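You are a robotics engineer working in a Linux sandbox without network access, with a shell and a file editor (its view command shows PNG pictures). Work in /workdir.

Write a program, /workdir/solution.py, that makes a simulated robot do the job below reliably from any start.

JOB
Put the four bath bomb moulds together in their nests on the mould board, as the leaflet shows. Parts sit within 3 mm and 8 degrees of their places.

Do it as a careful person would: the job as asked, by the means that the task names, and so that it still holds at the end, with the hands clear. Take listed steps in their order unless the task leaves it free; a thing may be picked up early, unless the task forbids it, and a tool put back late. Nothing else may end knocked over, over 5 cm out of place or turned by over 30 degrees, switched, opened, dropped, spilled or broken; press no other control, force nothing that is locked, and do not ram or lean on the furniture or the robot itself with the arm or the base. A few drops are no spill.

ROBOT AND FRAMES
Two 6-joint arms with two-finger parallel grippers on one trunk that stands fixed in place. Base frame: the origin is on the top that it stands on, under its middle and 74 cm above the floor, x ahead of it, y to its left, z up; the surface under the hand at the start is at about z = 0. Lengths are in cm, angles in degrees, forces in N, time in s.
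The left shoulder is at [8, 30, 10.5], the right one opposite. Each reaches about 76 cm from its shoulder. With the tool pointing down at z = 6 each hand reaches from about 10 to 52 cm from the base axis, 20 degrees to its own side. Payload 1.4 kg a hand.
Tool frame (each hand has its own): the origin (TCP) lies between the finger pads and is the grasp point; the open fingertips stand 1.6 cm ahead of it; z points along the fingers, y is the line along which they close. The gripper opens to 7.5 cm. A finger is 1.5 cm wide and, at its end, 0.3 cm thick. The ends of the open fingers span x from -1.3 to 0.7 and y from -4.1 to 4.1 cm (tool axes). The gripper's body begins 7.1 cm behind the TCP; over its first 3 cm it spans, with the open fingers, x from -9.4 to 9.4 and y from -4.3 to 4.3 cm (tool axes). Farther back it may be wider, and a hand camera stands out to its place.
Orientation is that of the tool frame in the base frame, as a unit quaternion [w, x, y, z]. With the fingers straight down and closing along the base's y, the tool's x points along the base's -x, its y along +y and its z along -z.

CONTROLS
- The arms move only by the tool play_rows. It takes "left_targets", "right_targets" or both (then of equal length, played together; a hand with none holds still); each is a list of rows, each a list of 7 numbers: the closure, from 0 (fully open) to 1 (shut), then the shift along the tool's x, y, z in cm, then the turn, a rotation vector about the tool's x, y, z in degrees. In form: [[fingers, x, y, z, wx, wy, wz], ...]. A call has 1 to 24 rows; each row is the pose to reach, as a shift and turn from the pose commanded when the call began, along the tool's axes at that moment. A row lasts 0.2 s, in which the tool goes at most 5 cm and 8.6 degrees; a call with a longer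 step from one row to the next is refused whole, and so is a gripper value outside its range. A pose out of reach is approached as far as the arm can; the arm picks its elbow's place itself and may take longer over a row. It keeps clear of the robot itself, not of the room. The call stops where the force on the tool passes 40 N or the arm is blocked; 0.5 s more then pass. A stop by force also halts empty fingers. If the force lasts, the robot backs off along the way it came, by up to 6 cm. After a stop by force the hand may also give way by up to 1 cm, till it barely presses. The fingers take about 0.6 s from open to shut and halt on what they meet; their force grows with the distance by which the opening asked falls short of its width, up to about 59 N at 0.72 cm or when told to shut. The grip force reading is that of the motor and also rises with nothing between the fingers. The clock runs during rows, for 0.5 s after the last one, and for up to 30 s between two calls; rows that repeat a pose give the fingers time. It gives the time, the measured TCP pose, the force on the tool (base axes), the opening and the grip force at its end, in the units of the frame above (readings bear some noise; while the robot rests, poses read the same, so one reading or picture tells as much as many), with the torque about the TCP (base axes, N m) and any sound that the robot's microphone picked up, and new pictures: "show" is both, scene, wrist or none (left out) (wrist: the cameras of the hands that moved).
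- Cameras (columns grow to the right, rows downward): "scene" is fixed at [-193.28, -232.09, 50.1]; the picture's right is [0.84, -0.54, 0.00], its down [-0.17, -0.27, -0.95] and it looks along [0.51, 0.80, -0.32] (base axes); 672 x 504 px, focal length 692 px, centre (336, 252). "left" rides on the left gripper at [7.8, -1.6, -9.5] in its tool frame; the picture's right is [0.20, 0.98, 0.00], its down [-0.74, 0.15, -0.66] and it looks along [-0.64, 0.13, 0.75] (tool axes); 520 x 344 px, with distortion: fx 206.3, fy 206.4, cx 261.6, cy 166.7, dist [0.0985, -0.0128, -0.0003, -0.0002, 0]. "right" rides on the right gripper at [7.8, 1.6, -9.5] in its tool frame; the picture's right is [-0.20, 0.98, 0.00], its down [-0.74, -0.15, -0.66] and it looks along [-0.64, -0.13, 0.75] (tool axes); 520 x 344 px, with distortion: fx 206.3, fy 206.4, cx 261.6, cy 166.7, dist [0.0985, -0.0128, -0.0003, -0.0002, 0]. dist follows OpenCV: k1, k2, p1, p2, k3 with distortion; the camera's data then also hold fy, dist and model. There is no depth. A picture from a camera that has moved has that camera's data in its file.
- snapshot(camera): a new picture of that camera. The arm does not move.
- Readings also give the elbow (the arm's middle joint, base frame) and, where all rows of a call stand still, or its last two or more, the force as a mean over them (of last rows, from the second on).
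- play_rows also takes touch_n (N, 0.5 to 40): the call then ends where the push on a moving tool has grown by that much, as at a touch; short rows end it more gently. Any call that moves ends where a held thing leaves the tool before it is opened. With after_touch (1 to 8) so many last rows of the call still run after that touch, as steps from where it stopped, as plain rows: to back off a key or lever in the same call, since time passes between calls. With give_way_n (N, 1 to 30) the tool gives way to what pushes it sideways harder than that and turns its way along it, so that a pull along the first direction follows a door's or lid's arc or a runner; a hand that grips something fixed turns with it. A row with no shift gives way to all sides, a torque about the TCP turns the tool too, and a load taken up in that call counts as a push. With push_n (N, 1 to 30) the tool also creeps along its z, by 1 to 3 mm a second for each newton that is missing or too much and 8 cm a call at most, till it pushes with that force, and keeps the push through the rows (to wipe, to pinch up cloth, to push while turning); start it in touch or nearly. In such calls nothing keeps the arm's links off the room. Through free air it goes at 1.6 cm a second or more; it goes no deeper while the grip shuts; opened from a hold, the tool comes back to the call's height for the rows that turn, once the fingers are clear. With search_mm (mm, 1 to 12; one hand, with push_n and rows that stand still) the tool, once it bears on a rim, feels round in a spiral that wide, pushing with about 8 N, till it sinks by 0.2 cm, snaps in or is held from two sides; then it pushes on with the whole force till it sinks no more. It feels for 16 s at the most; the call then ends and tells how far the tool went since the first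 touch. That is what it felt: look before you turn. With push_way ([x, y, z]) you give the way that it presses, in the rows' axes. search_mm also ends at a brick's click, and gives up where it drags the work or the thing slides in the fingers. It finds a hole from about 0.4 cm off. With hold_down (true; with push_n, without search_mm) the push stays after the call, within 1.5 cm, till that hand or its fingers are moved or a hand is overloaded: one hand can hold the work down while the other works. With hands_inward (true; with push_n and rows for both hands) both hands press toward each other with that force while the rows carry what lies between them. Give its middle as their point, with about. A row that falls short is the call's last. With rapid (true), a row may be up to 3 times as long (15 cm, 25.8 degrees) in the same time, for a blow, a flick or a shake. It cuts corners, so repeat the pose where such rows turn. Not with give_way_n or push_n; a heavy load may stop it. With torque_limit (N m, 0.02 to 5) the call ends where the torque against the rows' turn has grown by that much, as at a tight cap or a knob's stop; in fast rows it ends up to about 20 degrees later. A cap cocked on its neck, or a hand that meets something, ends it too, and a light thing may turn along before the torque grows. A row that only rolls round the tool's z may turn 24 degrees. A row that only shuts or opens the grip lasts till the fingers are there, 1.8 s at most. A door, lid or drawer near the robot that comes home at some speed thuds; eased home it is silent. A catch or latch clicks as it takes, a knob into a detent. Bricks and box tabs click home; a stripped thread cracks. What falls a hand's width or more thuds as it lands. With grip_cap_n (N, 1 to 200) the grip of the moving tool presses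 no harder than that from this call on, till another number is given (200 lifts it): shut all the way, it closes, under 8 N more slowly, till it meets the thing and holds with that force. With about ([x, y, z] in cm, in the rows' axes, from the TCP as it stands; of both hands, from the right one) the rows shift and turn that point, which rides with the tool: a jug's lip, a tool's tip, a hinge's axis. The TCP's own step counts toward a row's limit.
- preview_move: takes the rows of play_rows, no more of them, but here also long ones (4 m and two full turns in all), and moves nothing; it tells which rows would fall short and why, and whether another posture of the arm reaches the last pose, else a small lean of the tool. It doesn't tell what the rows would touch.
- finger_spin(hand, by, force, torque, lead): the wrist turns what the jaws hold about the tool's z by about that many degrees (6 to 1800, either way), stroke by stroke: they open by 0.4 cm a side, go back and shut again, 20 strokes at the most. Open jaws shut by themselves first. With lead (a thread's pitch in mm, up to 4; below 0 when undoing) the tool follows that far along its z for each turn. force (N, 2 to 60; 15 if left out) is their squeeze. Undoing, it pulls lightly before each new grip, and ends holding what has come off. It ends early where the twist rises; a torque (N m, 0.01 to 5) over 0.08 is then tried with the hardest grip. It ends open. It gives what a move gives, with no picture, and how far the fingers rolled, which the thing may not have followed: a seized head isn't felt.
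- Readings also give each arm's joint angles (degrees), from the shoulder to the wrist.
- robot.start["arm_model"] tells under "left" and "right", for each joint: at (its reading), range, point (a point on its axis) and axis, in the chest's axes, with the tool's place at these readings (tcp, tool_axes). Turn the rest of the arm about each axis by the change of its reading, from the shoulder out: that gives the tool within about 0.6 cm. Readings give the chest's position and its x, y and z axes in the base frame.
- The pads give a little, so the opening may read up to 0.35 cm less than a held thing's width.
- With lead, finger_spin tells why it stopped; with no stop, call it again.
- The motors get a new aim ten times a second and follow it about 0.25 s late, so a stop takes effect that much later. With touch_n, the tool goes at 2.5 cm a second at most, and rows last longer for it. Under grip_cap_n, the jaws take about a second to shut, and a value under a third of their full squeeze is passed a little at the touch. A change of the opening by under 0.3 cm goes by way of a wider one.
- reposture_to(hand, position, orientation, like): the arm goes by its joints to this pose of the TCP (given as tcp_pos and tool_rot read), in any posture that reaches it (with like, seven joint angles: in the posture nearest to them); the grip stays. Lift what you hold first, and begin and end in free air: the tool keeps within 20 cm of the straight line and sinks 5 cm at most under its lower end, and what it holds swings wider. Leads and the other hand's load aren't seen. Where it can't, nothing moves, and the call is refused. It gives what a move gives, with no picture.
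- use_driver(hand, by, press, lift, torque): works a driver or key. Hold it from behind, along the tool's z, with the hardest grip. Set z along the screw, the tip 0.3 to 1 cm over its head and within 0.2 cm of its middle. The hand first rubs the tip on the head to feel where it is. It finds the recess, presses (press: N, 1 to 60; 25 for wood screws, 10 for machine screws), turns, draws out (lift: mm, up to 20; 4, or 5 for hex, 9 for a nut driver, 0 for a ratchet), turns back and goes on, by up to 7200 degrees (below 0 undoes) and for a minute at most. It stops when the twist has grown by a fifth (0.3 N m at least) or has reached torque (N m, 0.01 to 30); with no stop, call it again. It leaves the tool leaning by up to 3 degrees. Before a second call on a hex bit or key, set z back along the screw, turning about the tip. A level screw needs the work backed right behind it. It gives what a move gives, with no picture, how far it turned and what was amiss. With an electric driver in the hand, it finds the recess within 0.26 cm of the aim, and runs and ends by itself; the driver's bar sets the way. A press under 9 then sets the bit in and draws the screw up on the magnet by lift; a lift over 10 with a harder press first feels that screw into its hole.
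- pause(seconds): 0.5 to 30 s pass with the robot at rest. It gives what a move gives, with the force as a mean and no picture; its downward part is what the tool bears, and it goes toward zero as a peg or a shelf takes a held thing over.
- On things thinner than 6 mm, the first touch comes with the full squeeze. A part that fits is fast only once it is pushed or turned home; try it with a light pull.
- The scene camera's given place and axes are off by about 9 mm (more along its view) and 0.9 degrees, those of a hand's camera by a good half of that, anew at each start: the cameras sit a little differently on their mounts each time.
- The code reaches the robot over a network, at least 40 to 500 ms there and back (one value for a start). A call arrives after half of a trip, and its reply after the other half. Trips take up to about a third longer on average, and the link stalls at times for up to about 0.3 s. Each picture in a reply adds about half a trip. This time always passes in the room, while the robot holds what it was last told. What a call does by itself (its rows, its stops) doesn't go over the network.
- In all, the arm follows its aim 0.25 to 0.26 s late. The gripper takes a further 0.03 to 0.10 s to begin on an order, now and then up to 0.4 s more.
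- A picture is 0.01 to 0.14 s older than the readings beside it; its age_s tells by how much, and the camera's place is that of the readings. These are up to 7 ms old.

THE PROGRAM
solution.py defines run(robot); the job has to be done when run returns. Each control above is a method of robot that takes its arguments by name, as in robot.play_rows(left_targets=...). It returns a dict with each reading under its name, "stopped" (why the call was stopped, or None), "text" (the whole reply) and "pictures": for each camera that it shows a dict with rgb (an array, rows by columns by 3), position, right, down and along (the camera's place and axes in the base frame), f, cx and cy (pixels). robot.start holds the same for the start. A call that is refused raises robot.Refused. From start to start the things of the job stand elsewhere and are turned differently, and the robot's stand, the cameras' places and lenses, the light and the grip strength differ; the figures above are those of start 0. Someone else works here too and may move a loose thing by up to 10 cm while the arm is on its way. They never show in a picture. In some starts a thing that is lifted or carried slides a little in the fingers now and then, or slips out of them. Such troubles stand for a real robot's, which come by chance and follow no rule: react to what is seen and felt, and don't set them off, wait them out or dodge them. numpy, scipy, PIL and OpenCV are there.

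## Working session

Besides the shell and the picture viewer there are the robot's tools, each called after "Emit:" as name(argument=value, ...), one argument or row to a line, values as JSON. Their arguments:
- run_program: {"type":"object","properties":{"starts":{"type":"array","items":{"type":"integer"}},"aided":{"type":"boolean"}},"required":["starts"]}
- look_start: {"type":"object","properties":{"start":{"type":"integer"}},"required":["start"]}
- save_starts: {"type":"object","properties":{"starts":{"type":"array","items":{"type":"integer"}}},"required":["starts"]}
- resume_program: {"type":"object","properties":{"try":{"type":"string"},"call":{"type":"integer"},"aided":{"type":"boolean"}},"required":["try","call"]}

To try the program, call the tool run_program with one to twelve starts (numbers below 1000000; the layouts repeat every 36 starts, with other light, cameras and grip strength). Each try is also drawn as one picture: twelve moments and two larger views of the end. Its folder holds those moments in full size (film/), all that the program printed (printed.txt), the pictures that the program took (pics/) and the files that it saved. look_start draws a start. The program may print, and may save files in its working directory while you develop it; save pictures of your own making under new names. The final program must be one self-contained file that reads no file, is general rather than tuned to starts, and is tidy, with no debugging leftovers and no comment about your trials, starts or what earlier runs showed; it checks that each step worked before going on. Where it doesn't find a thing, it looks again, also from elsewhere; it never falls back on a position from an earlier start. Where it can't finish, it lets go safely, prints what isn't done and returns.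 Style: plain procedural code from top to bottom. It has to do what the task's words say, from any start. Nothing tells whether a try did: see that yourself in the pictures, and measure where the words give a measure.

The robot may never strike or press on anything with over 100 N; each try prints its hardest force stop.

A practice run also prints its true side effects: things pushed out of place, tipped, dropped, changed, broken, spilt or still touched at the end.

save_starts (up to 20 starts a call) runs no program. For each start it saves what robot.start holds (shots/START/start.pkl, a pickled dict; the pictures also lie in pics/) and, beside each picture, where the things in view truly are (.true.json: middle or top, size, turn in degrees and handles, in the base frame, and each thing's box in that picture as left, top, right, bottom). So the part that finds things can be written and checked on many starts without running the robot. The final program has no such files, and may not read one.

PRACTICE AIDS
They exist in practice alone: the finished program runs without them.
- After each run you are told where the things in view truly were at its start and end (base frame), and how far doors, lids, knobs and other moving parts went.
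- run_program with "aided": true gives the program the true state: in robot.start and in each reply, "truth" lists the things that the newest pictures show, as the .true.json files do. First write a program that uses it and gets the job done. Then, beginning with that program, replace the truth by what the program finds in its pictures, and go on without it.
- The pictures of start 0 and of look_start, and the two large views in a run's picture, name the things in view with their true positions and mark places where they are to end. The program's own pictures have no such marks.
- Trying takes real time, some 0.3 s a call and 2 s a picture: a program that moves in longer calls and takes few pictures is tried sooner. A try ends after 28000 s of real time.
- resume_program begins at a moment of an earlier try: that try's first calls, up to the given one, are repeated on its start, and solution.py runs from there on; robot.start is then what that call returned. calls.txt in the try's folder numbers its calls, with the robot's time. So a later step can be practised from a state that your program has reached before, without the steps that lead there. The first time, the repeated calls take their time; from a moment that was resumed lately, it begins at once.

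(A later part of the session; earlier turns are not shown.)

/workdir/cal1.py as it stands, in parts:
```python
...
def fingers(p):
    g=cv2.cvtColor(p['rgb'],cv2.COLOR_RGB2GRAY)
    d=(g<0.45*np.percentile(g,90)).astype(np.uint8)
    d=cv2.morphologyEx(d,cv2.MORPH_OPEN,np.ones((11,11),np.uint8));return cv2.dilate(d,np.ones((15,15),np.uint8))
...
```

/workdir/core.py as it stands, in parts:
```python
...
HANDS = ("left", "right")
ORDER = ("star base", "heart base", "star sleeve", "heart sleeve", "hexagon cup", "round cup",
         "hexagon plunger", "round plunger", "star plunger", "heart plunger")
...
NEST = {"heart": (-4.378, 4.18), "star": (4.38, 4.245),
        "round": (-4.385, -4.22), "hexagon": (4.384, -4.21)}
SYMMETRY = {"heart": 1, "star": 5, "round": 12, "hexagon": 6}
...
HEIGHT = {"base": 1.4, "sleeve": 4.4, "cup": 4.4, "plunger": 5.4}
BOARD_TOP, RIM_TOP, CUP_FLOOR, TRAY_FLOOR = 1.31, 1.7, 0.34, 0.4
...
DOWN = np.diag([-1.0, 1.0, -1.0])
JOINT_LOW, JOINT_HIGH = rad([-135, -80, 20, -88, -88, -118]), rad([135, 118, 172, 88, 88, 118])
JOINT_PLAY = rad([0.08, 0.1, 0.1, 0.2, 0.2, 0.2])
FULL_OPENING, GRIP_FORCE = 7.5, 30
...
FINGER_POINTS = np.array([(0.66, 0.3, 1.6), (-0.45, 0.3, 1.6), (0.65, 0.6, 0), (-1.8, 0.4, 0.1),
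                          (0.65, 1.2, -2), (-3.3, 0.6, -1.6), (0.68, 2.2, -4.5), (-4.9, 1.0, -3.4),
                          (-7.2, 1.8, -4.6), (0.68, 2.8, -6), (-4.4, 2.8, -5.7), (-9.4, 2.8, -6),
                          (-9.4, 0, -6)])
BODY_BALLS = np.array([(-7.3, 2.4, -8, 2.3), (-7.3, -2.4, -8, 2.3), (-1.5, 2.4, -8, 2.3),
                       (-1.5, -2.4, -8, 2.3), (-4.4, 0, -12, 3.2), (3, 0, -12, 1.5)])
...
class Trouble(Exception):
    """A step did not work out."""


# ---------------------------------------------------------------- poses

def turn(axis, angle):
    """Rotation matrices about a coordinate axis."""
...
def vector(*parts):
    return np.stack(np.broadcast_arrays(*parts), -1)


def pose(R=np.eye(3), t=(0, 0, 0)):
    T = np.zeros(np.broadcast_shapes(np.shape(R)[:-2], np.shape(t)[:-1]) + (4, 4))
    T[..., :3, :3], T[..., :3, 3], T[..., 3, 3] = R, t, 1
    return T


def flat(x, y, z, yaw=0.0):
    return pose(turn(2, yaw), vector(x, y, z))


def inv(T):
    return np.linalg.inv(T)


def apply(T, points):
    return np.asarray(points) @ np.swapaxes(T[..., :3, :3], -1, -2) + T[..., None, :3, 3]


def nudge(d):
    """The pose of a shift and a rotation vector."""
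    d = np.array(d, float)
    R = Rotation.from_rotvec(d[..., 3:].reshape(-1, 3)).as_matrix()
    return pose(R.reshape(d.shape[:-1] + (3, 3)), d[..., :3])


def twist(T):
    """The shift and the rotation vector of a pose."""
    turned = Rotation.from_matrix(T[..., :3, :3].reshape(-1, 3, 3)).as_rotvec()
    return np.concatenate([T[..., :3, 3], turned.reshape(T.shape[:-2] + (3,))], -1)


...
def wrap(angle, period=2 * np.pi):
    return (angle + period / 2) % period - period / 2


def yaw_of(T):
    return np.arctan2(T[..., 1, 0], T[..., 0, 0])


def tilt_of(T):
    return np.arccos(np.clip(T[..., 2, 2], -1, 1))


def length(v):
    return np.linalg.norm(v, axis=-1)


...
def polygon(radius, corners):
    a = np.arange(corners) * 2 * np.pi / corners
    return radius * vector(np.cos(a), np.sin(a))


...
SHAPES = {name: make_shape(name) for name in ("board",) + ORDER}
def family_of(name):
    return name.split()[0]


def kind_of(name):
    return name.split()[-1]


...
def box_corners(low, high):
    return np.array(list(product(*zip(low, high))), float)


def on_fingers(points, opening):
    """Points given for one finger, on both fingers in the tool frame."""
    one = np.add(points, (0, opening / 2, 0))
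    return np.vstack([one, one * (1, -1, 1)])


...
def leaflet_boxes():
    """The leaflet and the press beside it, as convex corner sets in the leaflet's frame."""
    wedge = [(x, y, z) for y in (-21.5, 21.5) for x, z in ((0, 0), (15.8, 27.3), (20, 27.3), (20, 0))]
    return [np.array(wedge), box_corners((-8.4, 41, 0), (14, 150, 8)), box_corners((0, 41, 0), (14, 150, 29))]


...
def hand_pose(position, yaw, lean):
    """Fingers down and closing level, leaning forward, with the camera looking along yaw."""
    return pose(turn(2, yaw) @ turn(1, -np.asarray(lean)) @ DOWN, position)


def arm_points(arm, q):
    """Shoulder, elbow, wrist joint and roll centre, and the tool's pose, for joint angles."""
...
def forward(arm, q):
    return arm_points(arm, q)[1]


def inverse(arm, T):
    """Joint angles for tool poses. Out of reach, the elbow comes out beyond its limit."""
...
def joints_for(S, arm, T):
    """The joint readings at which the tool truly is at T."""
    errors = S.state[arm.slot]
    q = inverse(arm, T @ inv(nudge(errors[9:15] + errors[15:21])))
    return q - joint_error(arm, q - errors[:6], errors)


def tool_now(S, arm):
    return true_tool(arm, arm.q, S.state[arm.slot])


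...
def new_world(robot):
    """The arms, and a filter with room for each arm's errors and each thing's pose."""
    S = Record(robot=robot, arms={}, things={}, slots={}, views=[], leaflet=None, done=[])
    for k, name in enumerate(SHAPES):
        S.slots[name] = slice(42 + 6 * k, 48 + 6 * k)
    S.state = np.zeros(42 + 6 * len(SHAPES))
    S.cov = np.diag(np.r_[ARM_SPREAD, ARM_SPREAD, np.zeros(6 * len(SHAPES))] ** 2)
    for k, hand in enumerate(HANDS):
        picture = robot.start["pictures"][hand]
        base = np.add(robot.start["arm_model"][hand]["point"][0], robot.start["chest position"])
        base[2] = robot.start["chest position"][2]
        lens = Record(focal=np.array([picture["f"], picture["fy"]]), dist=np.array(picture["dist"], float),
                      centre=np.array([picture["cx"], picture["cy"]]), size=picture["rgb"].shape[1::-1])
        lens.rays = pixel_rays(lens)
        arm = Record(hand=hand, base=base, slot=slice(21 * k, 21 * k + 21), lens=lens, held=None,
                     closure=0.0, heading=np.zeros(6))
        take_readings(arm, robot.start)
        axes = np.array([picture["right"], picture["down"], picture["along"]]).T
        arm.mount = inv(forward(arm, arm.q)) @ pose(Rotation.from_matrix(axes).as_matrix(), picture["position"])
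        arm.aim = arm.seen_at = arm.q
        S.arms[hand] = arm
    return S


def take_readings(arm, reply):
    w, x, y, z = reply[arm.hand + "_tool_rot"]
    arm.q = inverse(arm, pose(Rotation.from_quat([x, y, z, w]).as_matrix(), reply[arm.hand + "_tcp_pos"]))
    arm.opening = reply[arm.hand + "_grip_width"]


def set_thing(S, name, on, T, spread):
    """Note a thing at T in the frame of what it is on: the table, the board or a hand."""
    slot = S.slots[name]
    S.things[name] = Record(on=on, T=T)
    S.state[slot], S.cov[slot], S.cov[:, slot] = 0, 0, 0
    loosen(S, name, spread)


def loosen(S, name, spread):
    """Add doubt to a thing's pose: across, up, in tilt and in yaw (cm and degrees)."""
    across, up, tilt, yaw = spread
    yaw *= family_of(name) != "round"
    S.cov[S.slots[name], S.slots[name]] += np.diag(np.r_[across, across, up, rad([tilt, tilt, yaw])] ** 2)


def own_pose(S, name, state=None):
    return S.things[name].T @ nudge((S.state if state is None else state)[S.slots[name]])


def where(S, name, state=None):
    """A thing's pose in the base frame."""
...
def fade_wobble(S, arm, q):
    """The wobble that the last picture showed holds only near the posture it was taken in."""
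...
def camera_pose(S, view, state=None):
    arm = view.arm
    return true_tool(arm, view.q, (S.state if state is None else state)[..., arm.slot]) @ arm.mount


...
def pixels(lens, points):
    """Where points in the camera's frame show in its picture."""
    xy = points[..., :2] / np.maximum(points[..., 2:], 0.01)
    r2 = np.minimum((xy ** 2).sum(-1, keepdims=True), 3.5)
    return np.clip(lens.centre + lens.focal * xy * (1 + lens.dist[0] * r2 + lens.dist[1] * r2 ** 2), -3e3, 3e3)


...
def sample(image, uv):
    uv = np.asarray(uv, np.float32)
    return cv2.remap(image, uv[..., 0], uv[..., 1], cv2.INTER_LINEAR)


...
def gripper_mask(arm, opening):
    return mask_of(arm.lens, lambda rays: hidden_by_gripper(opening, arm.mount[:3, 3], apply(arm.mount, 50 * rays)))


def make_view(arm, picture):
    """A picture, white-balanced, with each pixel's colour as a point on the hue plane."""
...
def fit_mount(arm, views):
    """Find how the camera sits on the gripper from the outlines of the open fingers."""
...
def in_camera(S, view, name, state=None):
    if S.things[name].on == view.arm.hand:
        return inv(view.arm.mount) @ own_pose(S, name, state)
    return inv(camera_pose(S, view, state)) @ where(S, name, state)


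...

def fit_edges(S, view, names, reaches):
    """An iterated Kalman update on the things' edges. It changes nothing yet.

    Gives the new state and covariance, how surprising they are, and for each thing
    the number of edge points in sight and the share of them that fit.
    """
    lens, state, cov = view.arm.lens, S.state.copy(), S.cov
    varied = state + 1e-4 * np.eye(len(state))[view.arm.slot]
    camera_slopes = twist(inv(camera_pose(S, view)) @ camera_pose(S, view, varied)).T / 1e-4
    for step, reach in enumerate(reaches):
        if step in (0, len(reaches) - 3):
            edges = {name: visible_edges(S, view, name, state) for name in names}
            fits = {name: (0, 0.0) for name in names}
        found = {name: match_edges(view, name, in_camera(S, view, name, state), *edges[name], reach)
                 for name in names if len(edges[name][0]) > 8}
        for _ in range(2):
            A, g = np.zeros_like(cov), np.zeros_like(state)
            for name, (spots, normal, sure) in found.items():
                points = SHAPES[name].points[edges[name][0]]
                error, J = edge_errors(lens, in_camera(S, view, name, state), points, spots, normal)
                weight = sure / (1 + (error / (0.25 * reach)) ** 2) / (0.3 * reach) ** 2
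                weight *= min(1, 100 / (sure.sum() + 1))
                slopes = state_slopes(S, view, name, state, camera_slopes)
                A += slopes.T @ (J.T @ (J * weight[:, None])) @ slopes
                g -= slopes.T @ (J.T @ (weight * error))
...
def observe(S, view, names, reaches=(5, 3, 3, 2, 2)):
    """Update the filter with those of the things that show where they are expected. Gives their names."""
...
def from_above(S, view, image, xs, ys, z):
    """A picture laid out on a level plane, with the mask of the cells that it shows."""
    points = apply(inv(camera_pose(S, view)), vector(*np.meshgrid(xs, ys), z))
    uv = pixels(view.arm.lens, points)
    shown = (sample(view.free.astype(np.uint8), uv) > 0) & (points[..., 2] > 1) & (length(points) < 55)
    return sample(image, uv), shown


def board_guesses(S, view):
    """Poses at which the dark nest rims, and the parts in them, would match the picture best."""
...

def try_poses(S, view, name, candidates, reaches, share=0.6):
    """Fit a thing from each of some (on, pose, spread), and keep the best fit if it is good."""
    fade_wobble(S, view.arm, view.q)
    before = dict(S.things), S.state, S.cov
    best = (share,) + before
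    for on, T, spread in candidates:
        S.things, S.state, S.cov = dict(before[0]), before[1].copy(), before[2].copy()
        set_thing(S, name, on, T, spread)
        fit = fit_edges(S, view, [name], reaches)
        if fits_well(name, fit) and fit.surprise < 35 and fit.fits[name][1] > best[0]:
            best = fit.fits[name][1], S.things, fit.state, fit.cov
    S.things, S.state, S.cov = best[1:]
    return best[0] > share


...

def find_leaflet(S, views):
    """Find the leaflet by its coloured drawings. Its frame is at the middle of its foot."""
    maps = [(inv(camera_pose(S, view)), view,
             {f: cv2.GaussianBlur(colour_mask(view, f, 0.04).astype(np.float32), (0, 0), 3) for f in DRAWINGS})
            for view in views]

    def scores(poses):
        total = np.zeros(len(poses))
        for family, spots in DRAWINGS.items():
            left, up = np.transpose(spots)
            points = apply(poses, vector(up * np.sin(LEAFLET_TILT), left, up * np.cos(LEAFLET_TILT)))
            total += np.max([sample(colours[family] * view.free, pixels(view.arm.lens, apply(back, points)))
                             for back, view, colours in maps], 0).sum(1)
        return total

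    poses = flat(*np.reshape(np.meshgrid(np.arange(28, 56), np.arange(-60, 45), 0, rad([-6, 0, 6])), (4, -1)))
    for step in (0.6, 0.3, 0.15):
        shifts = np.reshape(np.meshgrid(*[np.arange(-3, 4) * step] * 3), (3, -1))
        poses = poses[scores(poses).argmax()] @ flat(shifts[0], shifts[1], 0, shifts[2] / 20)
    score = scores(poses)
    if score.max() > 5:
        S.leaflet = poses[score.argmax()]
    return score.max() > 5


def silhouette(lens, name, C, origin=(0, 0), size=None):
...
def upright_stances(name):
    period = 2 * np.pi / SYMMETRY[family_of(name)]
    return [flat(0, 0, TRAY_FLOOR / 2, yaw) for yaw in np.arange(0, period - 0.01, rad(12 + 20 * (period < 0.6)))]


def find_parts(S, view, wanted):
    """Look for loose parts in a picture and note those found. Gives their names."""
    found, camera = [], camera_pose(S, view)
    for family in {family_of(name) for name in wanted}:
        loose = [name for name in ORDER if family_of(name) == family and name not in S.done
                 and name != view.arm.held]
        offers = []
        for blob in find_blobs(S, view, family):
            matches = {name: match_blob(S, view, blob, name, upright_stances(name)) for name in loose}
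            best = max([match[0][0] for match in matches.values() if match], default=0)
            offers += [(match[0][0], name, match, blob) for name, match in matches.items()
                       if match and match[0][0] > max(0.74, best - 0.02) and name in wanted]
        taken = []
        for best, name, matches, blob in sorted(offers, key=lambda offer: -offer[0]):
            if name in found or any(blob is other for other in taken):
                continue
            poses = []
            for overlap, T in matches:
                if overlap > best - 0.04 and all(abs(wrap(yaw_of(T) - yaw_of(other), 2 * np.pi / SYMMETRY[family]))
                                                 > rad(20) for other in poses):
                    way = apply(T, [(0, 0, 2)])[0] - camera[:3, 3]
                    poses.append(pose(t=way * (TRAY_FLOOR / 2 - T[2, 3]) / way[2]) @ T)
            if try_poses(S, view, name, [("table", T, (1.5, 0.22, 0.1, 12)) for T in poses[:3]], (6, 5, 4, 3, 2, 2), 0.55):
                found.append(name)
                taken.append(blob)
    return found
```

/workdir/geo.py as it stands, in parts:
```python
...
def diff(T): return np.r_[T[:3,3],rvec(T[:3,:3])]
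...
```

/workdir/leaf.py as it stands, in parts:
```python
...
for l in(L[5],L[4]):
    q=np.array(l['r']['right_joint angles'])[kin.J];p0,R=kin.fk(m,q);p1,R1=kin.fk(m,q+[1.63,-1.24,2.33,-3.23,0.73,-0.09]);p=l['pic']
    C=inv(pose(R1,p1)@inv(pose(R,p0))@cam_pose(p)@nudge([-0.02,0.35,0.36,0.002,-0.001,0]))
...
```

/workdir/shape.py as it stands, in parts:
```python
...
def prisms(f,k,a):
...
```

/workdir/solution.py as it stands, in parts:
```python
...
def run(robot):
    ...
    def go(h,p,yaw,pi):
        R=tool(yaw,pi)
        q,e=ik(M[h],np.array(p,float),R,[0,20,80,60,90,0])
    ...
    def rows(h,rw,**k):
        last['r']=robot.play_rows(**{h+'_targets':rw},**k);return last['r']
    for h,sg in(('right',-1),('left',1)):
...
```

```bash
cd /workdir/src && python3 - <<'E'
s=open('b_see.py').read()
a=s.index('def try_poses(');b=s.index('def find_leaflet(')
s=s[:a]+'''def period_of(name):
    return 2 * np.pi / SYMMETRY.get(family_of(name), 1)


def locate(S, view, name, guesses, reaches, least_share, least_count=25):
    """Fit a thing from each guess (on, pose, spread) and note the best fit, if it is good.

    Where the thing has not moved since it was last seen, this also sharpens the arm's errors.
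    """
    fade_wobble(S, view.arm, view.q)
    before, best = (S.things, S.state, S.cov), None
    for on, T, spread in guesses:
        S.things, S.state, S.cov = (kept.copy() for kept in before)
        set_thing(S, name, on, T, spread)
        fit = fit_edges(S, view, [name], reaches)
        count, share = fit.fits[name]
        if count >= least_count and share > least_share and fit.surprise < 35:
            least_share, best = share, (S.things, fit.state, fit.cov)
            C = in_camera(S, view, name, fit.state)
            if share > 0.9:
                break
    S.things, S.state, S.cov = before
    if best is None:
        return False
    if name in S.things and S.things[name].on == best[0][name].on:
        change = inv(in_camera(S, view, name)) @ C
        rest = 0 if family_of(name) == "round" else wrap(yaw_of(change), period_of(name))
        alike = flat(0, 0, 0, rest - yaw_of(change))
        start = S.state.copy()
        start[S.slots[name]] = twist(nudge(start[S.slots[name]]) @ change @ alike)
        if length(change[:3, 3]) < 8 and abs(rest) < 0.3:
            fit = fit_edges(S, view, [name], (3, 2, 2), start)
            if fit.fits[name][1] > least_share - 0.1 and fit.surprise < 25:
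                S.state, S.cov = fit.state, fit.cov
                return True
    S.things, S.state, S.cov = best
    return True


def find_board(S, view):
    bare = not any(thing.on == "board" for thing in S.things.values())
    guesses = [("table", T, (3, 0.03, 0.05, 8)) for T in board_guesses(S, view)]
    return locate(S, view, "board", guesses, (10, 8, 6, 4, 3, 2, 2), 0.85 if bare else 0.75, 170 if bare else 80)


'''+s[b:]
s=s.replace('''def fit_edges(S, view, names, reaches):''','''def fit_edges(S, view, names, reaches, start=None):''')
s=s.replace('''lens, state, cov = view.arm.lens, S.state.copy(), S.cov
    varied = state + 1e-4 * np.eye(len(state))[view.arm.slot]''','''lens, state = view.arm.lens, S.state if start is None else start
    varied = S.state + 1e-4 * np.eye(len(state))[view.arm.slot]''')
s=s.replace("np.zeros_like(cov), np.zeros_like(state)","np.zeros_like(S.cov), np.zeros_like(state)")
s=s.replace('''if try_poses(S, view, name, [("table", T, (1.5, 0.22, 0.1, 12)) for T in poses[:3]], (6, 5, 4, 3, 2, 2), 0.55):''',
'''if locate(S, view, name, [("table", T, (1.5, 0.22, 0.1, 12)) for T in poses[:3]], (6, 5, 4, 3, 2, 2), 0.58):''')
s=s.replace('''abs(wrap(yaw_of(T) - yaw_of(other), 2 * np.pi / SYMMETRY[family]))''','''abs(wrap(yaw_of(T) - yaw_of(other), period_of(name)))''')
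s=s.replace('''    period = 2 * np.pi / SYMMETRY[family_of(name)]
    return [flat''','''    period = period_of(name)
    return [flat''')
open('b_see.py','w').write(s)
E
cat > c_move.py <<'E'


# ---------------------------------------------------------------- keeping clear

def arm_balls(arm, q, opening):
    """Balls that cover the hand and, after those, the arm: centres and radii."""
    (shoulder, elbow, wrist, centre), T = arm_points(arm, q)
    hand = np.vstack([np.c_[on_fingers(FINGER_POINTS, opening), np.zeros(2 * len(FINGER_POINTS))],
                      BODY_BALLS, (*arm.mount[:3, 3], 2.0)])
    pitch = q[..., 1:4].sum(-1)
    motor = vector(-np.cos(pitch) * np.cos(q[..., 0]), -np.cos(pitch) * np.sin(q[..., 0]), np.sin(pitch))
    links = [centre, centre + 3 * motor, centre + 6.5 * motor, wrist, (2 * wrist + elbow) / 3,
             (wrist + 2 * elbow) / 3, elbow, (elbow + shoulder) / 2]
    return (np.concatenate([apply(T, hand[:, :3]), np.stack(links, -2)], -2),
            np.r_[hand[:, 3], 3.6, 3.6, 3.6, 4, 4, 4, 5, 4.5], len(hand))


def posts_of(S, name):
    """Upright cylinders that cover a part: x, y, radius, top."""
    T, height = where(S, name), HEIGHT[kind_of(name)]
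    if tilt_of(T) > 0.2:
        x, y, z = apply(T, [(0, 0, height / 2)])[0]
        return [(x, y, 3.8, z + 3)]
    x, y, z = T[:3, 3]
    if kind_of(name) == "plunger":
        return [(x, y, 2.5, z + 1.6), (x, y, 1.35, z + height)]
    return [(x, y, 2.5 if kind_of(name) == "base" else 2.9, z + height)]


def post_gaps(points, posts):
    x, y, radius, top = np.transpose(posts)
    out = np.hypot(points[..., :1] - x, points[..., 1:2] - y) - radius
    up = points[..., 2:] - top
    return (np.hypot(np.maximum(out, 0), np.maximum(up, 0)) + np.minimum(np.maximum(out, up), 0)).min(-1)


def hull_gaps(points, corners):
    planes = ConvexHull(corners).equations
    return (points @ planes[:, :3].T + planes[:, 3]).max(-1)


def load_points(name):
    """Points round the bottom and the top of a part."""
    top = 1.3 if kind_of(name) == "plunger" else 2.8
    return np.vstack([np.c_[polygon(2.8, 10), np.zeros(10)], np.c_[polygon(top, 6), [HEIGHT[kind_of(name)]] * 6]])


def clearance(S, arm, q, opening, skip=(), load=None):
    """The room left, beyond a safe margin, at these true joint angles; and the lowest point's height."""
    points, radii, on_hand = arm_balls(arm, q, opening)
    floor = np.full(len(radii), 1.0)
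    floor[[0, 1, len(FINGER_POINTS), len(FINGER_POINTS) + 1]] = -1.0
    if load is not None:
        points = np.concatenate([apply(forward(arm, q), load), points], -2)
        radii, floor = np.r_[np.zeros(len(load)), radii], np.r_[np.full(len(load), -1.0), floor]
        on_hand += len(load)
    other = S.arms[HANDS[arm.hand == "left"]]
    gaps = [points[..., 2] - floor, post_gaps(points, [(0, 0, 3.5, 99), (*other.base[:2], 6, 16)]) - 0.5]
    gaps.append(post_gaps(points, [(*arm.base[:2], 3.5, 14)]) + 99 * (np.arange(len(radii)) >= on_hand))
    posts = [post for name, thing in S.things.items() if name != "board" and name not in skip
             and thing.on not in HANDS for post in posts_of(S, name)]
    if posts:
        gaps.append(post_gaps(points, posts) - 0.5)
    if "board" not in skip:
        gaps.append(hull_gaps(points, apply(where(S, "board"), box_corners((-9, -9, -5), (9, 9, RIM_TOP)))) - 0.2)
    gaps += [hull_gaps(points, apply(S.leaflet, corners)) - 1.5 for corners in leaflet_boxes()]
    gaps.append(S.leaflet[0, 3] + 22 - points[..., 0])
    centres, sizes, _ = arm_balls(other, other.q, other.opening)
    for centre, size in zip(centres[-15:], sizes[-15:]):
        gaps.append(length(points - centre) - size - 4)
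    return (np.min(gaps, 0) - radii).min(-1), (points[..., 2] - radii).min(-1)


def joint_room(q):
    return np.minimum(q - JOINT_LOW, JOINT_HIGH - q).min(-1)


def pose_costs(S, arm, T, opening, skip=()):
    """How awkward tool poses are; infinite where out of reach or too near to anything."""
    q = inverse(arm, T)
    room = joint_room(q - S.state[arm.slot][:6])
    costs, ok = np.full(room.shape, np.inf), room > rad(3)
    if ok.any():
        gap = clearance(S, arm, q[ok], opening, skip)[0]
        costs[ok] = np.where(gap > 0, np.exp(-np.maximum(gap, 0) / 0.8) + np.exp(-(room[ok] - rad(3)) / rad(4))
                             + 0.05 * q[ok][:, 5] ** 2 + 0.3 * q[ok][:, 4] ** 2, np.inf)
    return costs


# ---------------------------------------------------------------- moving

def to_polar(arm, T):
    """A tool pose about the arm's axis: bearing, radius, height, yaw, lean, bank and outward tilt."""
    x, y, _ = T[:3, 3] - arm.base
    bearing = np.arctan2(y, x)
    yaw, pitch, bank = Rotation.from_matrix(turn(2, -bearing) @ T[:3, :3] @ DOWN).as_euler("ZYX")
    return np.array([bearing, np.hypot(x, y), T[2, 3], yaw, -pitch, bank, 0])


def from_polar(arm, polar):
    bearing, radius, z, yaw, lean, bank, tilt = np.moveaxis(np.asarray(polar, float), -1, 0)
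    R = turn(2, bearing) @ turn(1, -tilt) @ turn(2, yaw) @ turn(1, -lean) @ turn(0, bank) @ DOWN
    return pose(R, vector(arm.base[0] + radius * np.cos(bearing), arm.base[1] + radius * np.sin(bearing), z))


def polar_gap(a, b):
    return length((b - a) * [(a[1] + b[1]) / 2, 1, 1, 12, 15, 15, 15])


def path_through(arm, corners):
    legs = [np.linspace(a, b, int(polar_gap(a, b) / 1.5) + 2)[1:] for a, b in zip(corners, corners[1:])]
    return from_polar(arm, np.vstack([corners[:1]] + legs))


def plan_path(S, arm, goal, skip=()):
    """The shortest of many paths to a goal that keeps clear, if possible high enough to pass over any part."""
    a, b = to_polar(arm, tool_now(S, arm)), to_polar(arm, goal)
    load = apply(own_pose(S, arm.held), load_points(arm.held)) if arm.held else None
    random, routes = np.random.default_rng(0), [[a, b]]
    for k in range(500):
        height, radius, tilt = random.uniform((8, 18, -0.3), (20, 55, 0.4))
        vias = np.array([a, b])
        vias[:, 1] = np.clip(vias[:, 1], min(radius, 22), radius)
        vias[:, 2] = np.maximum(vias[:, 2], height)
        vias[:, 6] = max(tilt, 0) * (k % 3 > 0)
        if k % 2:
            vias += random.normal(0, (0.15, 3, 1.5, 0.2, 0.1, 0, 0), (2, 7))
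        routes.append([a, *vias, b])
    routes.sort(key=lambda route: sum(map(polar_gap, route, route[1:])))
    fallback = None
    for route in routes:
        path = path_through(arm, route)
        q = inverse(arm, path)
        room = joint_room(q - S.state[arm.slot][:6])
        if room.min() < min(room[0], room[-1], rad(2)) - 0.005:
            continue
        gap, lowest = clearance(S, arm, q, arm.opening, skip, load)
        way = np.r_[0, np.cumsum(length(np.diff(path[:, :3, 3], axis=0)))]
        spare = gap - np.minimum(1.2, np.minimum(gap[0] + 0.15 * way, gap[-1] + 0.15 * (way[-1] - way)))
        aside = [length(path[:, :2, 3] - path[end, :2, 3]) for end in (0, -1)]
        above = lowest - np.minimum(7, np.minimum(lowest[0] + 0.6 * aside[0], lowest[-1] + 0.6 * aside[1]))
        if spare.min() > -0.2 and above.min() > -1:
            return path
        worth = min(spare.min(), -0.2) + 0.1 * min(above.min(), 0)
        if (spare.min() > -0.2 or gap.min() > min(gap[0], gap[-1], 0) - 0.1) and (not fallback or worth > fallback[0]):
            fallback = worth, path
    if not fallback:
        raise Trouble("no clear way for the %s arm" % arm.hand)
    return fallback[1]


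def play(S, arm, poses, **options):
    """Play commanded poses as rows. A stop is trouble."""
    steps = twist(inv(forward(arm, arm.aim)) @ poses)
    rows = np.c_[np.full(len(steps), arm.closure), steps[:, :3], np.degrees(steps[:, 3:])]
    try:
        reply = S.robot.play_rows(**{arm.hand + "_targets": rows.tolist()}, **options)
    except S.robot.Refused as refusal:
        raise Trouble("a move was refused: %s" % refusal)
    take_readings(arm, reply)
    arm.aim = inverse(arm, poses[-1])
    if reply["stopped"] or length(poses[-1, :3, 3] - forward(arm, arm.q)[:3, 3]) > 4:
        arm.aim = arm.q
        raise Trouble("the %s arm stopped: %s" % (arm.hand, reply["stopped"] or "it fell short"))
    return reply


def stand(S, arm, **options):
    return play(S, arm, forward(arm, arm.aim)[None], **options)


def look(S, arm):
    return make_view(arm, stand(S, arm, show="wrist")["pictures"][arm.hand])


def set_opening(S, arm, opening):
    arm.closure = float(np.clip(1 - opening / FULL_OPENING, 0, 1))
    stand(S, arm, grip_cap_n=GRIP_FORCE)


def follow(S, arm, path):
    """Run along true tool poses, starting and ending each call gently."""
    q = joints_for(S, arm, path)
    q += (arm.aim - q[0]) * np.linspace(1, 0, len(q))[:, None]
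    arm.heading = np.sign(q[-1] - q[-2])
    steps = twist(inv(forward(arm, q[:-1])) @ forward(arm, q[1:]))
    effort = np.r_[0, np.cumsum(np.maximum(length(steps[:, :3]) / 2.6, length(steps[:, 3:]) / rad(5.2)) + 1e-6)]
    marks = np.linspace(0, effort[-1], int(effort[-1] / 21) + 2)
    for start, end in zip(marks, marks[1:]):
        s = np.linspace(0, 1, int(end - start) + 4)[1:]
        at = start + (end - start) * s * s * (3 - 2 * s)
        play(S, arm, forward(arm, vector(*[np.interp(at, effort, angles) for angles in q.T])))


def swing_to(S, arm, polar):
    follow(S, arm, path_through(arm, [to_polar(arm, tool_now(S, arm)), np.array(polar, float)]))


def home_of(arm):
    return np.array([rad(55) * np.sign(arm.base[1]), 22, 19, 0, rad(20), 0, 0])


def park(S, arm):
    if polar_gap(to_polar(arm, tool_now(S, arm)), home_of(arm)) > 5:
        follow(S, arm, plan_path(S, arm, from_polar(arm, home_of(arm))))


def travel(S, arm, goal, skip=()):
    park(S, S.arms[HANDS[arm.hand == "left"]])
    fade_wobble(S, arm, joints_for(S, arm, goal))
    follow(S, arm, plan_path(S, arm, goal, skip))


def creep(S, arm, goal, tolerance=0.05, tries=3):
    """Go straight to a true tool pose close by, making up for sag and friction by the readings."""
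    wanted = joints_for(S, arm, goal)
    if joint_room(wanted) < -rad(2):
        raise Trouble("the %s arm is at the end of its reach" % arm.hand)
    for _ in range(tries):
        miss = twist(inv(forward(arm, arm.q)) @ forward(arm, wanted))
        if length(miss[:3]) < tolerance and length(miss[3:]) < tolerance / 6:
            break
        heading = np.where(abs(wanted - arm.q) > 0.4 * JOINT_PLAY, np.sign(wanted - arm.q), arm.heading)
        lead = np.clip(arm.aim - arm.q + (heading - arm.heading) * JOINT_PLAY, -rad(2.5), rad(2.5))
        arm.heading, start = heading, forward(arm, arm.aim)
        step = twist(inv(start) @ forward(arm, np.clip(wanted + lead, JOINT_LOW, JOINT_HIGH)))
        count = min(22, int(max(length(step[:3]) / 0.7, length(step[3:]) / rad(3))) + 1)
        play(S, arm, start @ nudge(np.minimum(np.arange(1, count + 2) / count, 1)[:, None] * step))


def raised(T, height):
    return pose(t=vector(0, 0, height)) @ T


# ---------------------------------------------------------------- looking round

def sweep(S, arm, bearings, lean):
    """Pictures from a ring so near to the arm's own axis that nothing on the table reaches it."""
    for bearing in bearings:
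        swing_to(S, arm, (rad(bearing) * np.sign(arm.base[1]), 22, 19, 0, rad(lean), 0, 0))
        S.views.append(look(S, arm))
    swing_to(S, arm, home_of(arm))


def survey(S):
    """Find the board and the leaflet, and with them the errors of both arms and their cameras."""
    for arm in S.arms.values():
        x, y, z, w = Rotation.from_matrix(forward(arm, arm.q)[:3, :3]).as_quat()
        try:
            take_readings(arm, S.robot.reposture_to(
                hand=arm.hand, position=(forward(arm, arm.q)[:3, 3] + (-1.5, 0, 0.5)).tolist(),
                orientation=[w, x, y, z], like=S.robot.start[arm.hand + "_joint angles"]))
            arm.aim = inverse(arm, pose(t=(-1.5, 0, 0.5)) @ forward(arm, arm.aim))
        except S.robot.Refused:
            pass
        swing_to(S, arm, np.r_[to_polar(arm, tool_now(S, arm))[0], home_of(arm)[1:]])
        swing_to(S, arm, home_of(arm))
    for bearings, lean in (((45, 15, -15, -45, -70), 15), ((30, 0, -30, -58), 28), ((30, 0, -30, -58), 10)):
        for arm in S.arms.values():
            sweep(S, arm, bearings, lean)
            views = [view for view in S.views if view.arm is arm]
            if len(views) == len(bearings):
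                fit_mount(arm, views)
                for view in views:
                    view.free = ~gripper_mask(arm, view.opening)
        if sum(find_board(S, view) for view in S.views) and find_leaflet(S, S.views):
            return
        S.things = {}
    raise Trouble("the board or the leaflet is not to be seen")


def viewpoints(S, arm, spots):
    """Clear poses to look from, and how well each shows each spot."""
    grid = np.meshgrid(rad(np.arange(-100, 101, 20)), (20, 28, 36, 44), (13, 18), rad([-95, -50, 0, 50, 95]),
                       rad([-15, 5, 25]), 0, 0)
    poses = from_polar(arm, np.reshape(grid, (7, -1)).T)
    poses = poses[pose_costs(S, arm, poses, FULL_OPENING) < 0.7]
    cameras = poses @ arm.mount
    seen = apply(inv(cameras), spots)
    uv = pixels(arm.lens, seen)
    room = cv2.distanceTransform(np.pad(~gripper_mask(arm, FULL_OPENING), 1).astype(np.uint8), cv2.DIST_L2, 3)
    whole = (seen[..., 2] > 1) & (sample(room, uv) > 3.5 * arm.lens.focal[0] / np.maximum(seen[..., 2], 1))
    steep = (cameras[:, 2:3, 3] - spots[:, 2]) / length(seen)
    return poses, whole * np.clip((55 - length(seen)) / 25, 0, 1) * np.clip((steep - 0.25) / 0.3, 0, 1)


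def search(S, spots, interest, found, most):
    """Look from one place after another, at what is of most interest, until found(view) says so."""
    options = {hand: viewpoints(S, arm, spots) for hand, arm in S.arms.items()}
    interest = np.array(interest, float)
    for _ in range(most):
        gains = {}
        for hand, (poses, shows) in options.items():
            far = length(twist(inv(tool_now(S, S.arms[hand])) @ poses) * [1, 1, 1, 10, 10, 10])
            gains[hand] = shows @ interest / (1 + far / 150)
        hand = max(gains, key=lambda hand: gains[hand].max(initial=0))
        if gains[hand].max(initial=0) == 0:
            break
        k, (poses, shows) = gains[hand].argmax(), options[hand]
        interest *= 1 - 0.85 * shows[k]
        shows[length(twist(inv(poses[k]) @ poses) * [1, 1, 1, 10, 10, 10]) < 9] = 0
        try:
            travel(S, S.arms[hand], poses[k])
        except Trouble:
            continue
        S.views.append(look(S, S.arms[hand]))
        if found(S.views[-1]):
            return True
    return False


def table_spots(S):
    """A grid over the part of the table that belongs to the job."""
    x, y = np.reshape(np.meshgrid(np.arange(-40, 18, 3), np.arange(-54, 49, 3)), (2, -1))
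    spots = apply(S.leaflet, vector(x, y, 2.0))
    outside = np.min([hull_gaps(spots, apply(S.leaflet, corners)) for corners in leaflet_boxes()], 0) > 1
    return spots[outside & (post_gaps(spots, [(0, 0, 6, 9)] + [(*arm.base[:2], 6, 9) for arm in S.arms.values()]) > 0)]


def search_parts(S, names, most=24):
    """Look for parts, first about where they were last seen, then all over the table."""
    spots, missing = table_spots(S), set(names)
    interest = np.ones(len(spots))
    for name in names:
        if name in S.things:
            interest += 60 * np.exp(-(length(spots - where(S, name)[:3, 3]) / 11) ** 2)
            del S.things[name]
    if len(names) > 1:
        for view in S.views:
            interest *= 1 - 0.7 * shown_in(S, view, spots)

    def found(view):
        missing.difference_update(find_parts(S, view, [name for name in ORDER if name not in S.done]))
        return not missing

    return search(S, spots, interest, found, most)


def shown_in(S, view, spots):
    seen = apply(inv(camera_pose(S, view)), spots)
    free = cv2.erode(view.free.astype(np.uint8), np.ones((41, 41)), borderValue=0)
    return (seen[:, 2] > 1) & (length(seen) < 42) & (sample(free, pixels(view.arm.lens, seen)[None])[0] > 0)


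def study_board(S):
    """Look at the board from several sides with each arm, which shows the arms' errors."""
    spots = apply(where(S, "board"), [(*at, RIM_TOP) for at in NEST.values()])
    for arm in S.arms.values():
        poses, shows = viewpoints(S, arm, spots)
        q, visited = inverse(arm, poses), [view.q for view in S.views if view.arm is arm]
        for _ in range(3):
            novelty = np.min([length((q - other) * [2, 2, 2, 1.5, 1.5, 0.7]) for other in visited], 0)
            worth = np.minimum(novelty, 1.5) * np.maximum(shows.sum(1) - 2.2, 0)
            if worth.max(initial=0) > 0:
                visited.append(q[worth.argmax()])
                try:
                    travel(S, arm, poses[worth.argmax()])
                except Trouble:
                    continue
                S.views.append(look(S, arm))
                find_board(S, S.views[-1])
    find_leaflet(S, S.views)
E
cat > d_job.py <<'E'


# ---------------------------------------------------------------- planning grasps

def grasps_of(name):
    """Tool poses in a part's frame, with the part's width between the pads and a cost for each."""
    family, kind = name.split()
    outline = SHAPES[name].prisms[2 if kind == "plunger" else 0][0]
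    if kind == "plunger" or family == "round":
        lines = [(angle, 0) for angle in range(0, 180, 15)]
    else:
        lines = {"heart": [(40.5, 0), (-40.5, 0), (0, 0.4)], "hexagon": [(30, 0), (90, 0), (150, 0)],
                 "star": [(72 * k, 0) for k in range(5)]}[family]
    depth = {"base": 0.88, "plunger": 1.15}.get(kind, 2.2)
    rows = []
    for angle, cost in lines:
        axes = turn(2, rad(angle))[:2, :2]
        across, along = (outline @ axes).T
        ends = [along[across > across.max() - 0.04], along[across < across.min() + 0.04]]
        centre = axes @ [(across.max() + across.min()) / 2, (max(map(min, ends)) + min(map(max, ends))) / 2]
        if kind == "plunger" or family == "round":
            centre = outline.mean(0)
        for side, lean in product((90, -90), rad([-35, -25, -15, -5, 5, 12, 20, 28, 35, 42])):
            G = hand_pose((0, 0, 0), rad(angle + side), lean)
            pad, tips = apply(G, [(-0.15, 0, 1.6 - depth / 2)])[0], apply(G, FINGER_POINTS[:2])
            G[:3, 3] = (*(centre - pad[:2]), HEIGHT[kind] - depth - tips[:, 2].min())
            rows.append((G, np.ptp(across), cost + ((lean - rad(14)) / rad(28)) ** 2))
    return Record(**dict(zip(("poses", "widths", "costs"), map(np.array, zip(*rows)))), depth=depth)


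GRASPS = {name: grasps_of(name) for name in ORDER}


def opening_for(name):
    return min(FULL_OPENING, GRASPS[name].widths.max() + (3.6 if kind_of(name) == "plunger" else 2.2))


def backed_off(T, rise):
    """Tool poses drawn back, between straight up and along the fingers, until they are higher by rise."""
    way = np.array([0, 0, 0.6]) - T[..., :3, 2]
    return pose(t=way * rise / way[..., 2:]) @ T


def pick_costs(S, arm, name, T):
    """For tool poses at a part: how awkward it is to get there with open fingers."""
    opening = opening_for(name)
    skip = [name]
    if S.things[name].on == "board":
        skip += ["board"] + [other for other in ORDER if family_of(other) == family_of(name)]
    return (pose_costs(S, arm, T, opening, skip)
            + 0.5 * pose_costs(S, arm, backed_off(T, GRASPS[name].depth + 2.5), opening, skip))


def holder_of(name):
    """The part that another one goes over or into, if any."""
    family, kind = name.split()
    tube = family + (" sleeve" if family + " sleeve" in ORDER else " cup")
    return {"sleeve": family + " base", "plunger": tube}.get(kind)


def seat_of(name):
    """A part's place in the board's frame, and how high above it the part begins to engage."""
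    rest, entry = 0, HEIGHT["base"] if kind_of(name) == "sleeve" else RIM_TOP - BOARD_TOP
    if kind_of(name) == "plunger":
        rest = CUP_FLOOR if kind_of(holder_of(name)) == "cup" else HEIGHT["base"]
        entry = HEIGHT["sleeve"] - rest
    return flat(*NEST[family_of(name)], BOARD_TOP + rest), entry


def turns_of(name):
    return flat(0, 0, 0, np.arange(SYMMETRY[family_of(name)]) * period_of(name))


def seat_costs(S, arm, name, grasps):
    """For each grasp and each of the part's like turns: how awkward it is to seat it."""
    seat, entry = seat_of(name)
    T = where(S, "board") @ seat @ turns_of(name) @ grasps[:, None]
    opening = GRASPS[name].widths.max() + 1.2
    skip = ["board"] + [other for other in ORDER if family_of(other) == family_of(name)]
    return (pose_costs(S, arm, T, opening, skip) + pose_costs(S, arm, raised(T, entry + 1.5), opening, skip)) * 0.7


def plain_cells(S, view, xs, ys):
    """Which cells of the table a picture shows to be bare, and which it shows at all."""
    grey = cv2.GaussianBlur(view.image.mean(2), (0, 0), 1.0)
    slope = np.hypot(*np.gradient(np.log(grey + 20)))
    busy = ((slope > 0.022) | (length(view.chroma) > 0.05)).astype(np.uint8)
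    busy, shown = from_above(S, view, cv2.dilate(busy, np.ones((5, 5))), xs, ys, 0.0)
    return shown & (busy == 0), shown


def free_spots(S, name):
    """Bare places on the table, well away from everything else, to set a part down."""
    xs, ys = np.arange(10, 46, 0.5), np.arange(-40, 40, 0.5) + S.leaflet[1, 3]
    disc = cv2.getStructuringElement(cv2.MORPH_ELLIPSE, (15, 15))
    bare = np.any([cv2.erode(plain_cells(S, view, xs, ys)[0].astype(np.uint8), disc, borderValue=0)
                   for view in S.views], 0)
    spots = vector(*np.meshgrid(xs, ys), 0.0)[::3, ::3][bare[::3, ::3]]
    posts = [post for other, thing in S.things.items() if other not in ("board", name) and thing.on not in HANDS
             for post in posts_of(S, other)] + [(0, 0, 8, 9)] + [(*arm.base[:2], 10, 9) for arm in S.arms.values()]
    gaps = [post_gaps(spots, posts + S.shunned), hull_gaps(spots, apply(S.leaflet, leaflet_boxes()[0] - (0, 0, 1))),
            hull_gaps(spots, apply(where(S, "board"), box_corners((-9, -9, -9), (9, 9, 9)))) + 1]
    chosen = []
    for spot in spots[np.argsort(-np.min(gaps, 0))][:np.sum(np.min(gaps, 0) > 5)]:
        if all(length(spot - other) > 4 for other in chosen):
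            chosen.append(spot)
    return np.reshape(chosen, (-1, 3))


def rest_costs(S, name, rests):
    """For poses of a part on the table: how awkward it is to bring it from there to its seat."""
    grasps, best = GRASPS[name], np.full(rests.shape[:-2], np.inf)
    for arm in S.arms.values():
        costs = grasps.costs + seat_costs(S, arm, name, grasps.poses).min(1)
        for k in np.argsort(costs)[:24]:
            if costs[k] < np.inf:
                T = rests @ grasps.poses[k]
                best = np.minimum(best, costs[k] + 1.5 * pose_costs(S, arm, T, opening_for(name), [name]))
    return best


def rests_for(S, name):
    spots = free_spots(S, name)
    rests = flat(spots[:, :1], spots[:, 1:2], 0.1, rad(np.arange(0, 360, 30))).reshape(-1, 4, 4)
    return rests, rest_costs(S, name, rests)


def plan_move(S, name):
    """Choose an arm and a grasp that bring a part to its seat or, failing that, to a better place."""
    grasps, plans, picks = GRASPS[name], [], {}
    for hand, arm in S.arms.items():
        picks[hand] = grasps.costs + pick_costs(S, arm, name, where(S, name) @ grasps.poses)
        picks[hand] += [2 * S.failed.count((name, hand, k)) for k in range(len(grasps.costs))]
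        costs = picks[hand] + seat_costs(S, arm, name, grasps.poses).min(1)
        plans.append(Record(cost=costs.min(), arm=arm, grasp=costs.argmin(), rest=None))
    if min(plan.cost for plan in plans) > 3:
        rests, onward = rests_for(S, name)
        for hand, arm in S.arms.items():
            for k in np.argsort(picks[hand])[:10]:
                if picks[hand][k] < np.inf and len(rests):
                    costs = onward + 1.5 * pose_costs(S, arm, rests @ grasps.poses[k], opening_for(name), [name])
                    plans.append(Record(cost=picks[hand][k] + costs.min() + 2, arm=arm, grasp=k,
                                        rest=rests[costs.argmin()]))
    plan = min(plans, key=lambda plan: plan.cost)
    if plan.cost == np.inf:
        raise Trouble("no grasp brings the %s to its nest" % name)
    return plan


# ---------------------------------------------------------------- picking and placing

def on_board(S):
    return ["board"] + [name for name, thing in S.things.items() if thing.on == "board"]


def move_thing(S, name, on, spread):
    """Note that a part, where it is now, has passed to a hand, the board or the table."""
    under = tool_now(S, S.arms[on]) if on in HANDS else where(S, "board") if on == "board" else np.eye(4)
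    set_thing(S, name, on, inv(under) @ where(S, name), spread)


def see_part(S, arm, name):
    """Look whether a part that is not held is still there, or near by."""
    view = look(S, arm)
    if S.things[name].on == "board":
        return name in observe(S, view, on_board(S))
    S.views.append(view)
    return name in find_parts(S, view, [name])


def pick(S, name):
    """Plan, check by sight that the part is still as planned, grip it and lift it."""
    for _ in range(4):
        plan = plan_move(S, name)
        arm, grasps = plan.arm, GRASPS[name]
        G, planned = grasps.poses[plan.grasp], where(S, name)
        S.failed.append((name, arm.hand, plan.grasp))
        set_opening(S, arm, opening_for(name))
        travel(S, arm, backed_off(planned @ G, grasps.depth + 2.5))
        if not see_part(S, arm, name):
            raise Lost(name)
        S.failed.pop()
        change = twist(inv(planned) @ where(S, name))
        if length(change[:3]) < 1.5 and length(change[3:]) < rad(12):
            break
    else:
        raise Trouble("the %s does not keep its place" % name)
    S.failed.append((name, arm.hand, plan.grasp))
    for rise, tolerance in ((grasps.depth + 1.0, 0.15), (0.3, 0.1)):
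        creep(S, arm, backed_off(where(S, name) @ G, rise), tolerance, 2)
        if name not in observe(S, look(S, arm), [name]):
            creep(S, arm, backed_off(tool_now(S, arm), grasps.depth + 2.5 - rise), 0.3, 1)
            raise Trouble("the %s is not where it was" % name)
    creep(S, arm, where(S, name) @ G, 0.07)
    set_opening(S, arm, 0)
    stand(S, arm)
    move_thing(S, name, arm.hand, (0.25, 0.15, 2, 5))
    arm.held, arm.width = name, grasps.widths[plan.grasp]
    check_grip(arm)
    lift = seat_of(name)[1] + 1 if np.any(where(S, name)[2, 3] > 1) else 2.0
    creep(S, arm, raised(tool_now(S, arm), lift), 0.3, 1)
    see_load(S, arm, look(S, arm))
    S.failed.pop()
    return plan


def check_grip(arm):
    if not -0.9 < arm.opening - arm.width < 0.5:
        raise Trouble("the %s is not between the fingers as it should be" % arm.held)


def see_load(S, arm, view):
    """Measure how the part sits in the fingers."""
    name = arm.held
    check_grip(arm)
    T = own_pose(S, name)
    guesses = [(arm.hand, T, (0.3, 0.3, 4, 6))]
    guesses += [(arm.hand, pose(turn(1, rad(swing)), (0, 0, slide)) @ T, (0.4, 0.4, 6, 6))
                for slide, swing in ((0.6, 0), (0, 14), (0, -14), (0.6, 14), (0.6, -14))]
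    if not (locate(S, view, name, guesses[:1], (12, 8, 5, 3, 3, 2, 2), 0.65)
            or locate(S, view, name, guesses, (16, 12, 8, 5, 3, 3, 2, 2), 0.55)):
        raise Trouble("the %s does not show in the fingers" % name)


def carry(S, arm, T, tolerance=0.05, tries=3):
    """Creep until the held part is at T."""
    creep(S, arm, T @ inv(own_pose(S, arm.held)), tolerance, tries)
    check_grip(arm)


def see_work(S, arm):
    """One picture of the held part and the board, which shows how they stand to each other."""
    view, name = look(S, arm), arm.held
    check_grip(arm)
    loosen(S, name, (0.015, 0.015, 0.15, 0.15))
    loosen(S, "board", (0.01, 0, 0, 0.03))
    seen = observe(S, view, on_board(S) + [name])
    if name not in seen:
        see_load(S, arm, view)
    if not set(seen) - {name}:
        if not (find_board(S, view) and observe(S, view, on_board(S) + [name])):
            raise Lost("board")


def miss_of(name, T, goal):
    """How far a part's bottom outline is off to the side of a goal, and how far above it."""
    outline = SHAPES[name].prisms[0][0] * (family_of(name) != "round")
    points = np.c_[outline, np.zeros(len(outline))]
    off = apply(inv(goal) @ T, points) - points
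    return length(off[:, :2]).max(), off[:, 2].mean()


def let_go(S, arm, on):
    """Open the fingers a little and draw them out over the part."""
    name = arm.held
    move_thing(S, name, on, (0.15, 0.1, 1.5, 3))
    arm.held = None
    set_opening(S, arm, arm.opening + 1.4)
    stand(S, arm)
    creep(S, arm, backed_off(tool_now(S, arm), GRASPS[name].depth + 2.5), 0.5, 1)


def insert(S, arm, name):
    """Bring the held part over its seat, line it up by sight, lower it and let go."""
    seat, entry = seat_of(name)
    holder, kin = holder_of(name), [other for other in ORDER if family_of(other) == family_of(name)]
    for _ in range(4):
        costs = seat_costs(S, arm, name, inv(own_pose(S, name))[None])[0]
        if costs.min() == np.inf:
            raise Trouble("this grasp does not reach the nest of the %s" % name)
        like, board = turns_of(name)[costs.argmin()], where(S, "board")
        over = raised(board @ seat @ like @ inv(own_pose(S, name)), entry + np.arange(5, 1, -0.5))
        travel(S, arm, over[np.argmax(pose_costs(S, arm, over, arm.opening, kin) < np.inf)])
        see_work(S, arm)
        change = twist(inv(board) @ where(S, "board"))
        if length(change[:3]) < 1.5 and length(change[3:]) < rad(8):
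            break

    def goal(height, toward_holder):
        """The part's pose at a height over its seat, drawn a share of the way to where its holder stands."""
        off = np.zeros(6)
        if holder:
            T = inv(seat) @ own_pose(S, holder)
            off = np.r_[T[:2, 3], 0, 0, 0, wrap(yaw_of(T), period_of(name)) * (family_of(name) != "round")]
        return raised(where(S, "board") @ seat @ nudge(off * toward_holder) @ like, height)

    def line_up(height, toward_holder, tolerance, looks):
        for _ in range(looks):
            carry(S, arm, goal(height, toward_holder), tolerance / 2)
            see_work(S, arm)
            aside, above = miss_of(name, where(S, name), goal(height, toward_holder))
            if aside < tolerance and abs(above) < 0.15:
                break
        return aside, above

    if line_up(entry + 1.2, 1, 0.2, 3)[0] > 0.5 or line_up(entry + 0.35, 1, 0.06, 5)[0] > 0.13:
        raise Trouble("the %s cannot be lined up" % name)
    heights = {"sleeve": [(entry - 0.45, 0.9), (0.6, 0.3)], "plunger": [(entry - 0.5, 1), (entry / 2, 1)]}
    for height, toward_holder in heights.get(kind_of(name), []):
        carry(S, arm, goal(height, toward_holder), 0.06, 2)
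    for attempt in range(2):
        last = goal(0.15 if kind_of(name) == "plunger" else 0.03, 0.8 if kind_of(name) == "plunger" else 0.2)
        carry(S, arm, last, 0.06, 2)
        see_work(S, arm)
        aside, above = miss_of(name, where(S, name), last)
        if aside < 0.15 and above < 0.17:
            break
    if above > 0.25 or tilt_of(where(S, name)) > rad(4):
        carry(S, arm, raised(where(S, name), max(entry + 1 - above, 1)), 0.3, 1)
        raise Trouble("the %s does not go down" % name)
    let_go(S, arm, "board")


def is_seated(S, name):
    seat = seat_of(name)[0]
    T = inv(seat) @ own_pose(S, name)
    turned = abs(wrap(yaw_of(T), period_of(name))) * (family_of(name) != "round")
    return length(T[:2, 3]) < 0.25 and abs(T[2, 3]) < 0.2 and turned < rad(6) and tilt_of(T) < rad(4)


def set_down(S, arm, name, rest):
    """Stand the held part on the table, having looked that the place is bare."""
    over = raised(rest @ inv(own_pose(S, name)), np.arange(7, 2, -1.0))
    travel(S, arm, over[np.argmax(pose_costs(S, arm, over, arm.opening) < np.inf)])
    view = look(S, arm)
    see_load(S, arm, view)
    view.free &= cv2.dilate(silhouette(arm.lens, name, in_camera(S, view, name)).astype(np.uint8),
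                            np.ones((17, 17))) == 0
    bare, shown = plain_cells(S, view, *(rest[:2, 3:] + np.arange(-2.5, 2.6, 0.5)))
    if (shown & ~bare).sum() > 25:
        S.shunned.append((*rest[:2, 3], 0, 9))
        raise Trouble("the place for the %s is taken" % name)
    carry(S, arm, raised(rest, 1.2), 0.2, 2)
    carry(S, arm, rest, 0.1, 2)
    let_go(S, arm, "table")


def put_in_place(S, name):
    if name not in S.things and not search_parts(S, [name]):
        raise Trouble("the %s is not to be seen" % name)
    plan = pick(S, name)
    if plan.rest is not None:
        return set_down(S, plan.arm, name, plan.rest)
    insert(S, plan.arm, name)
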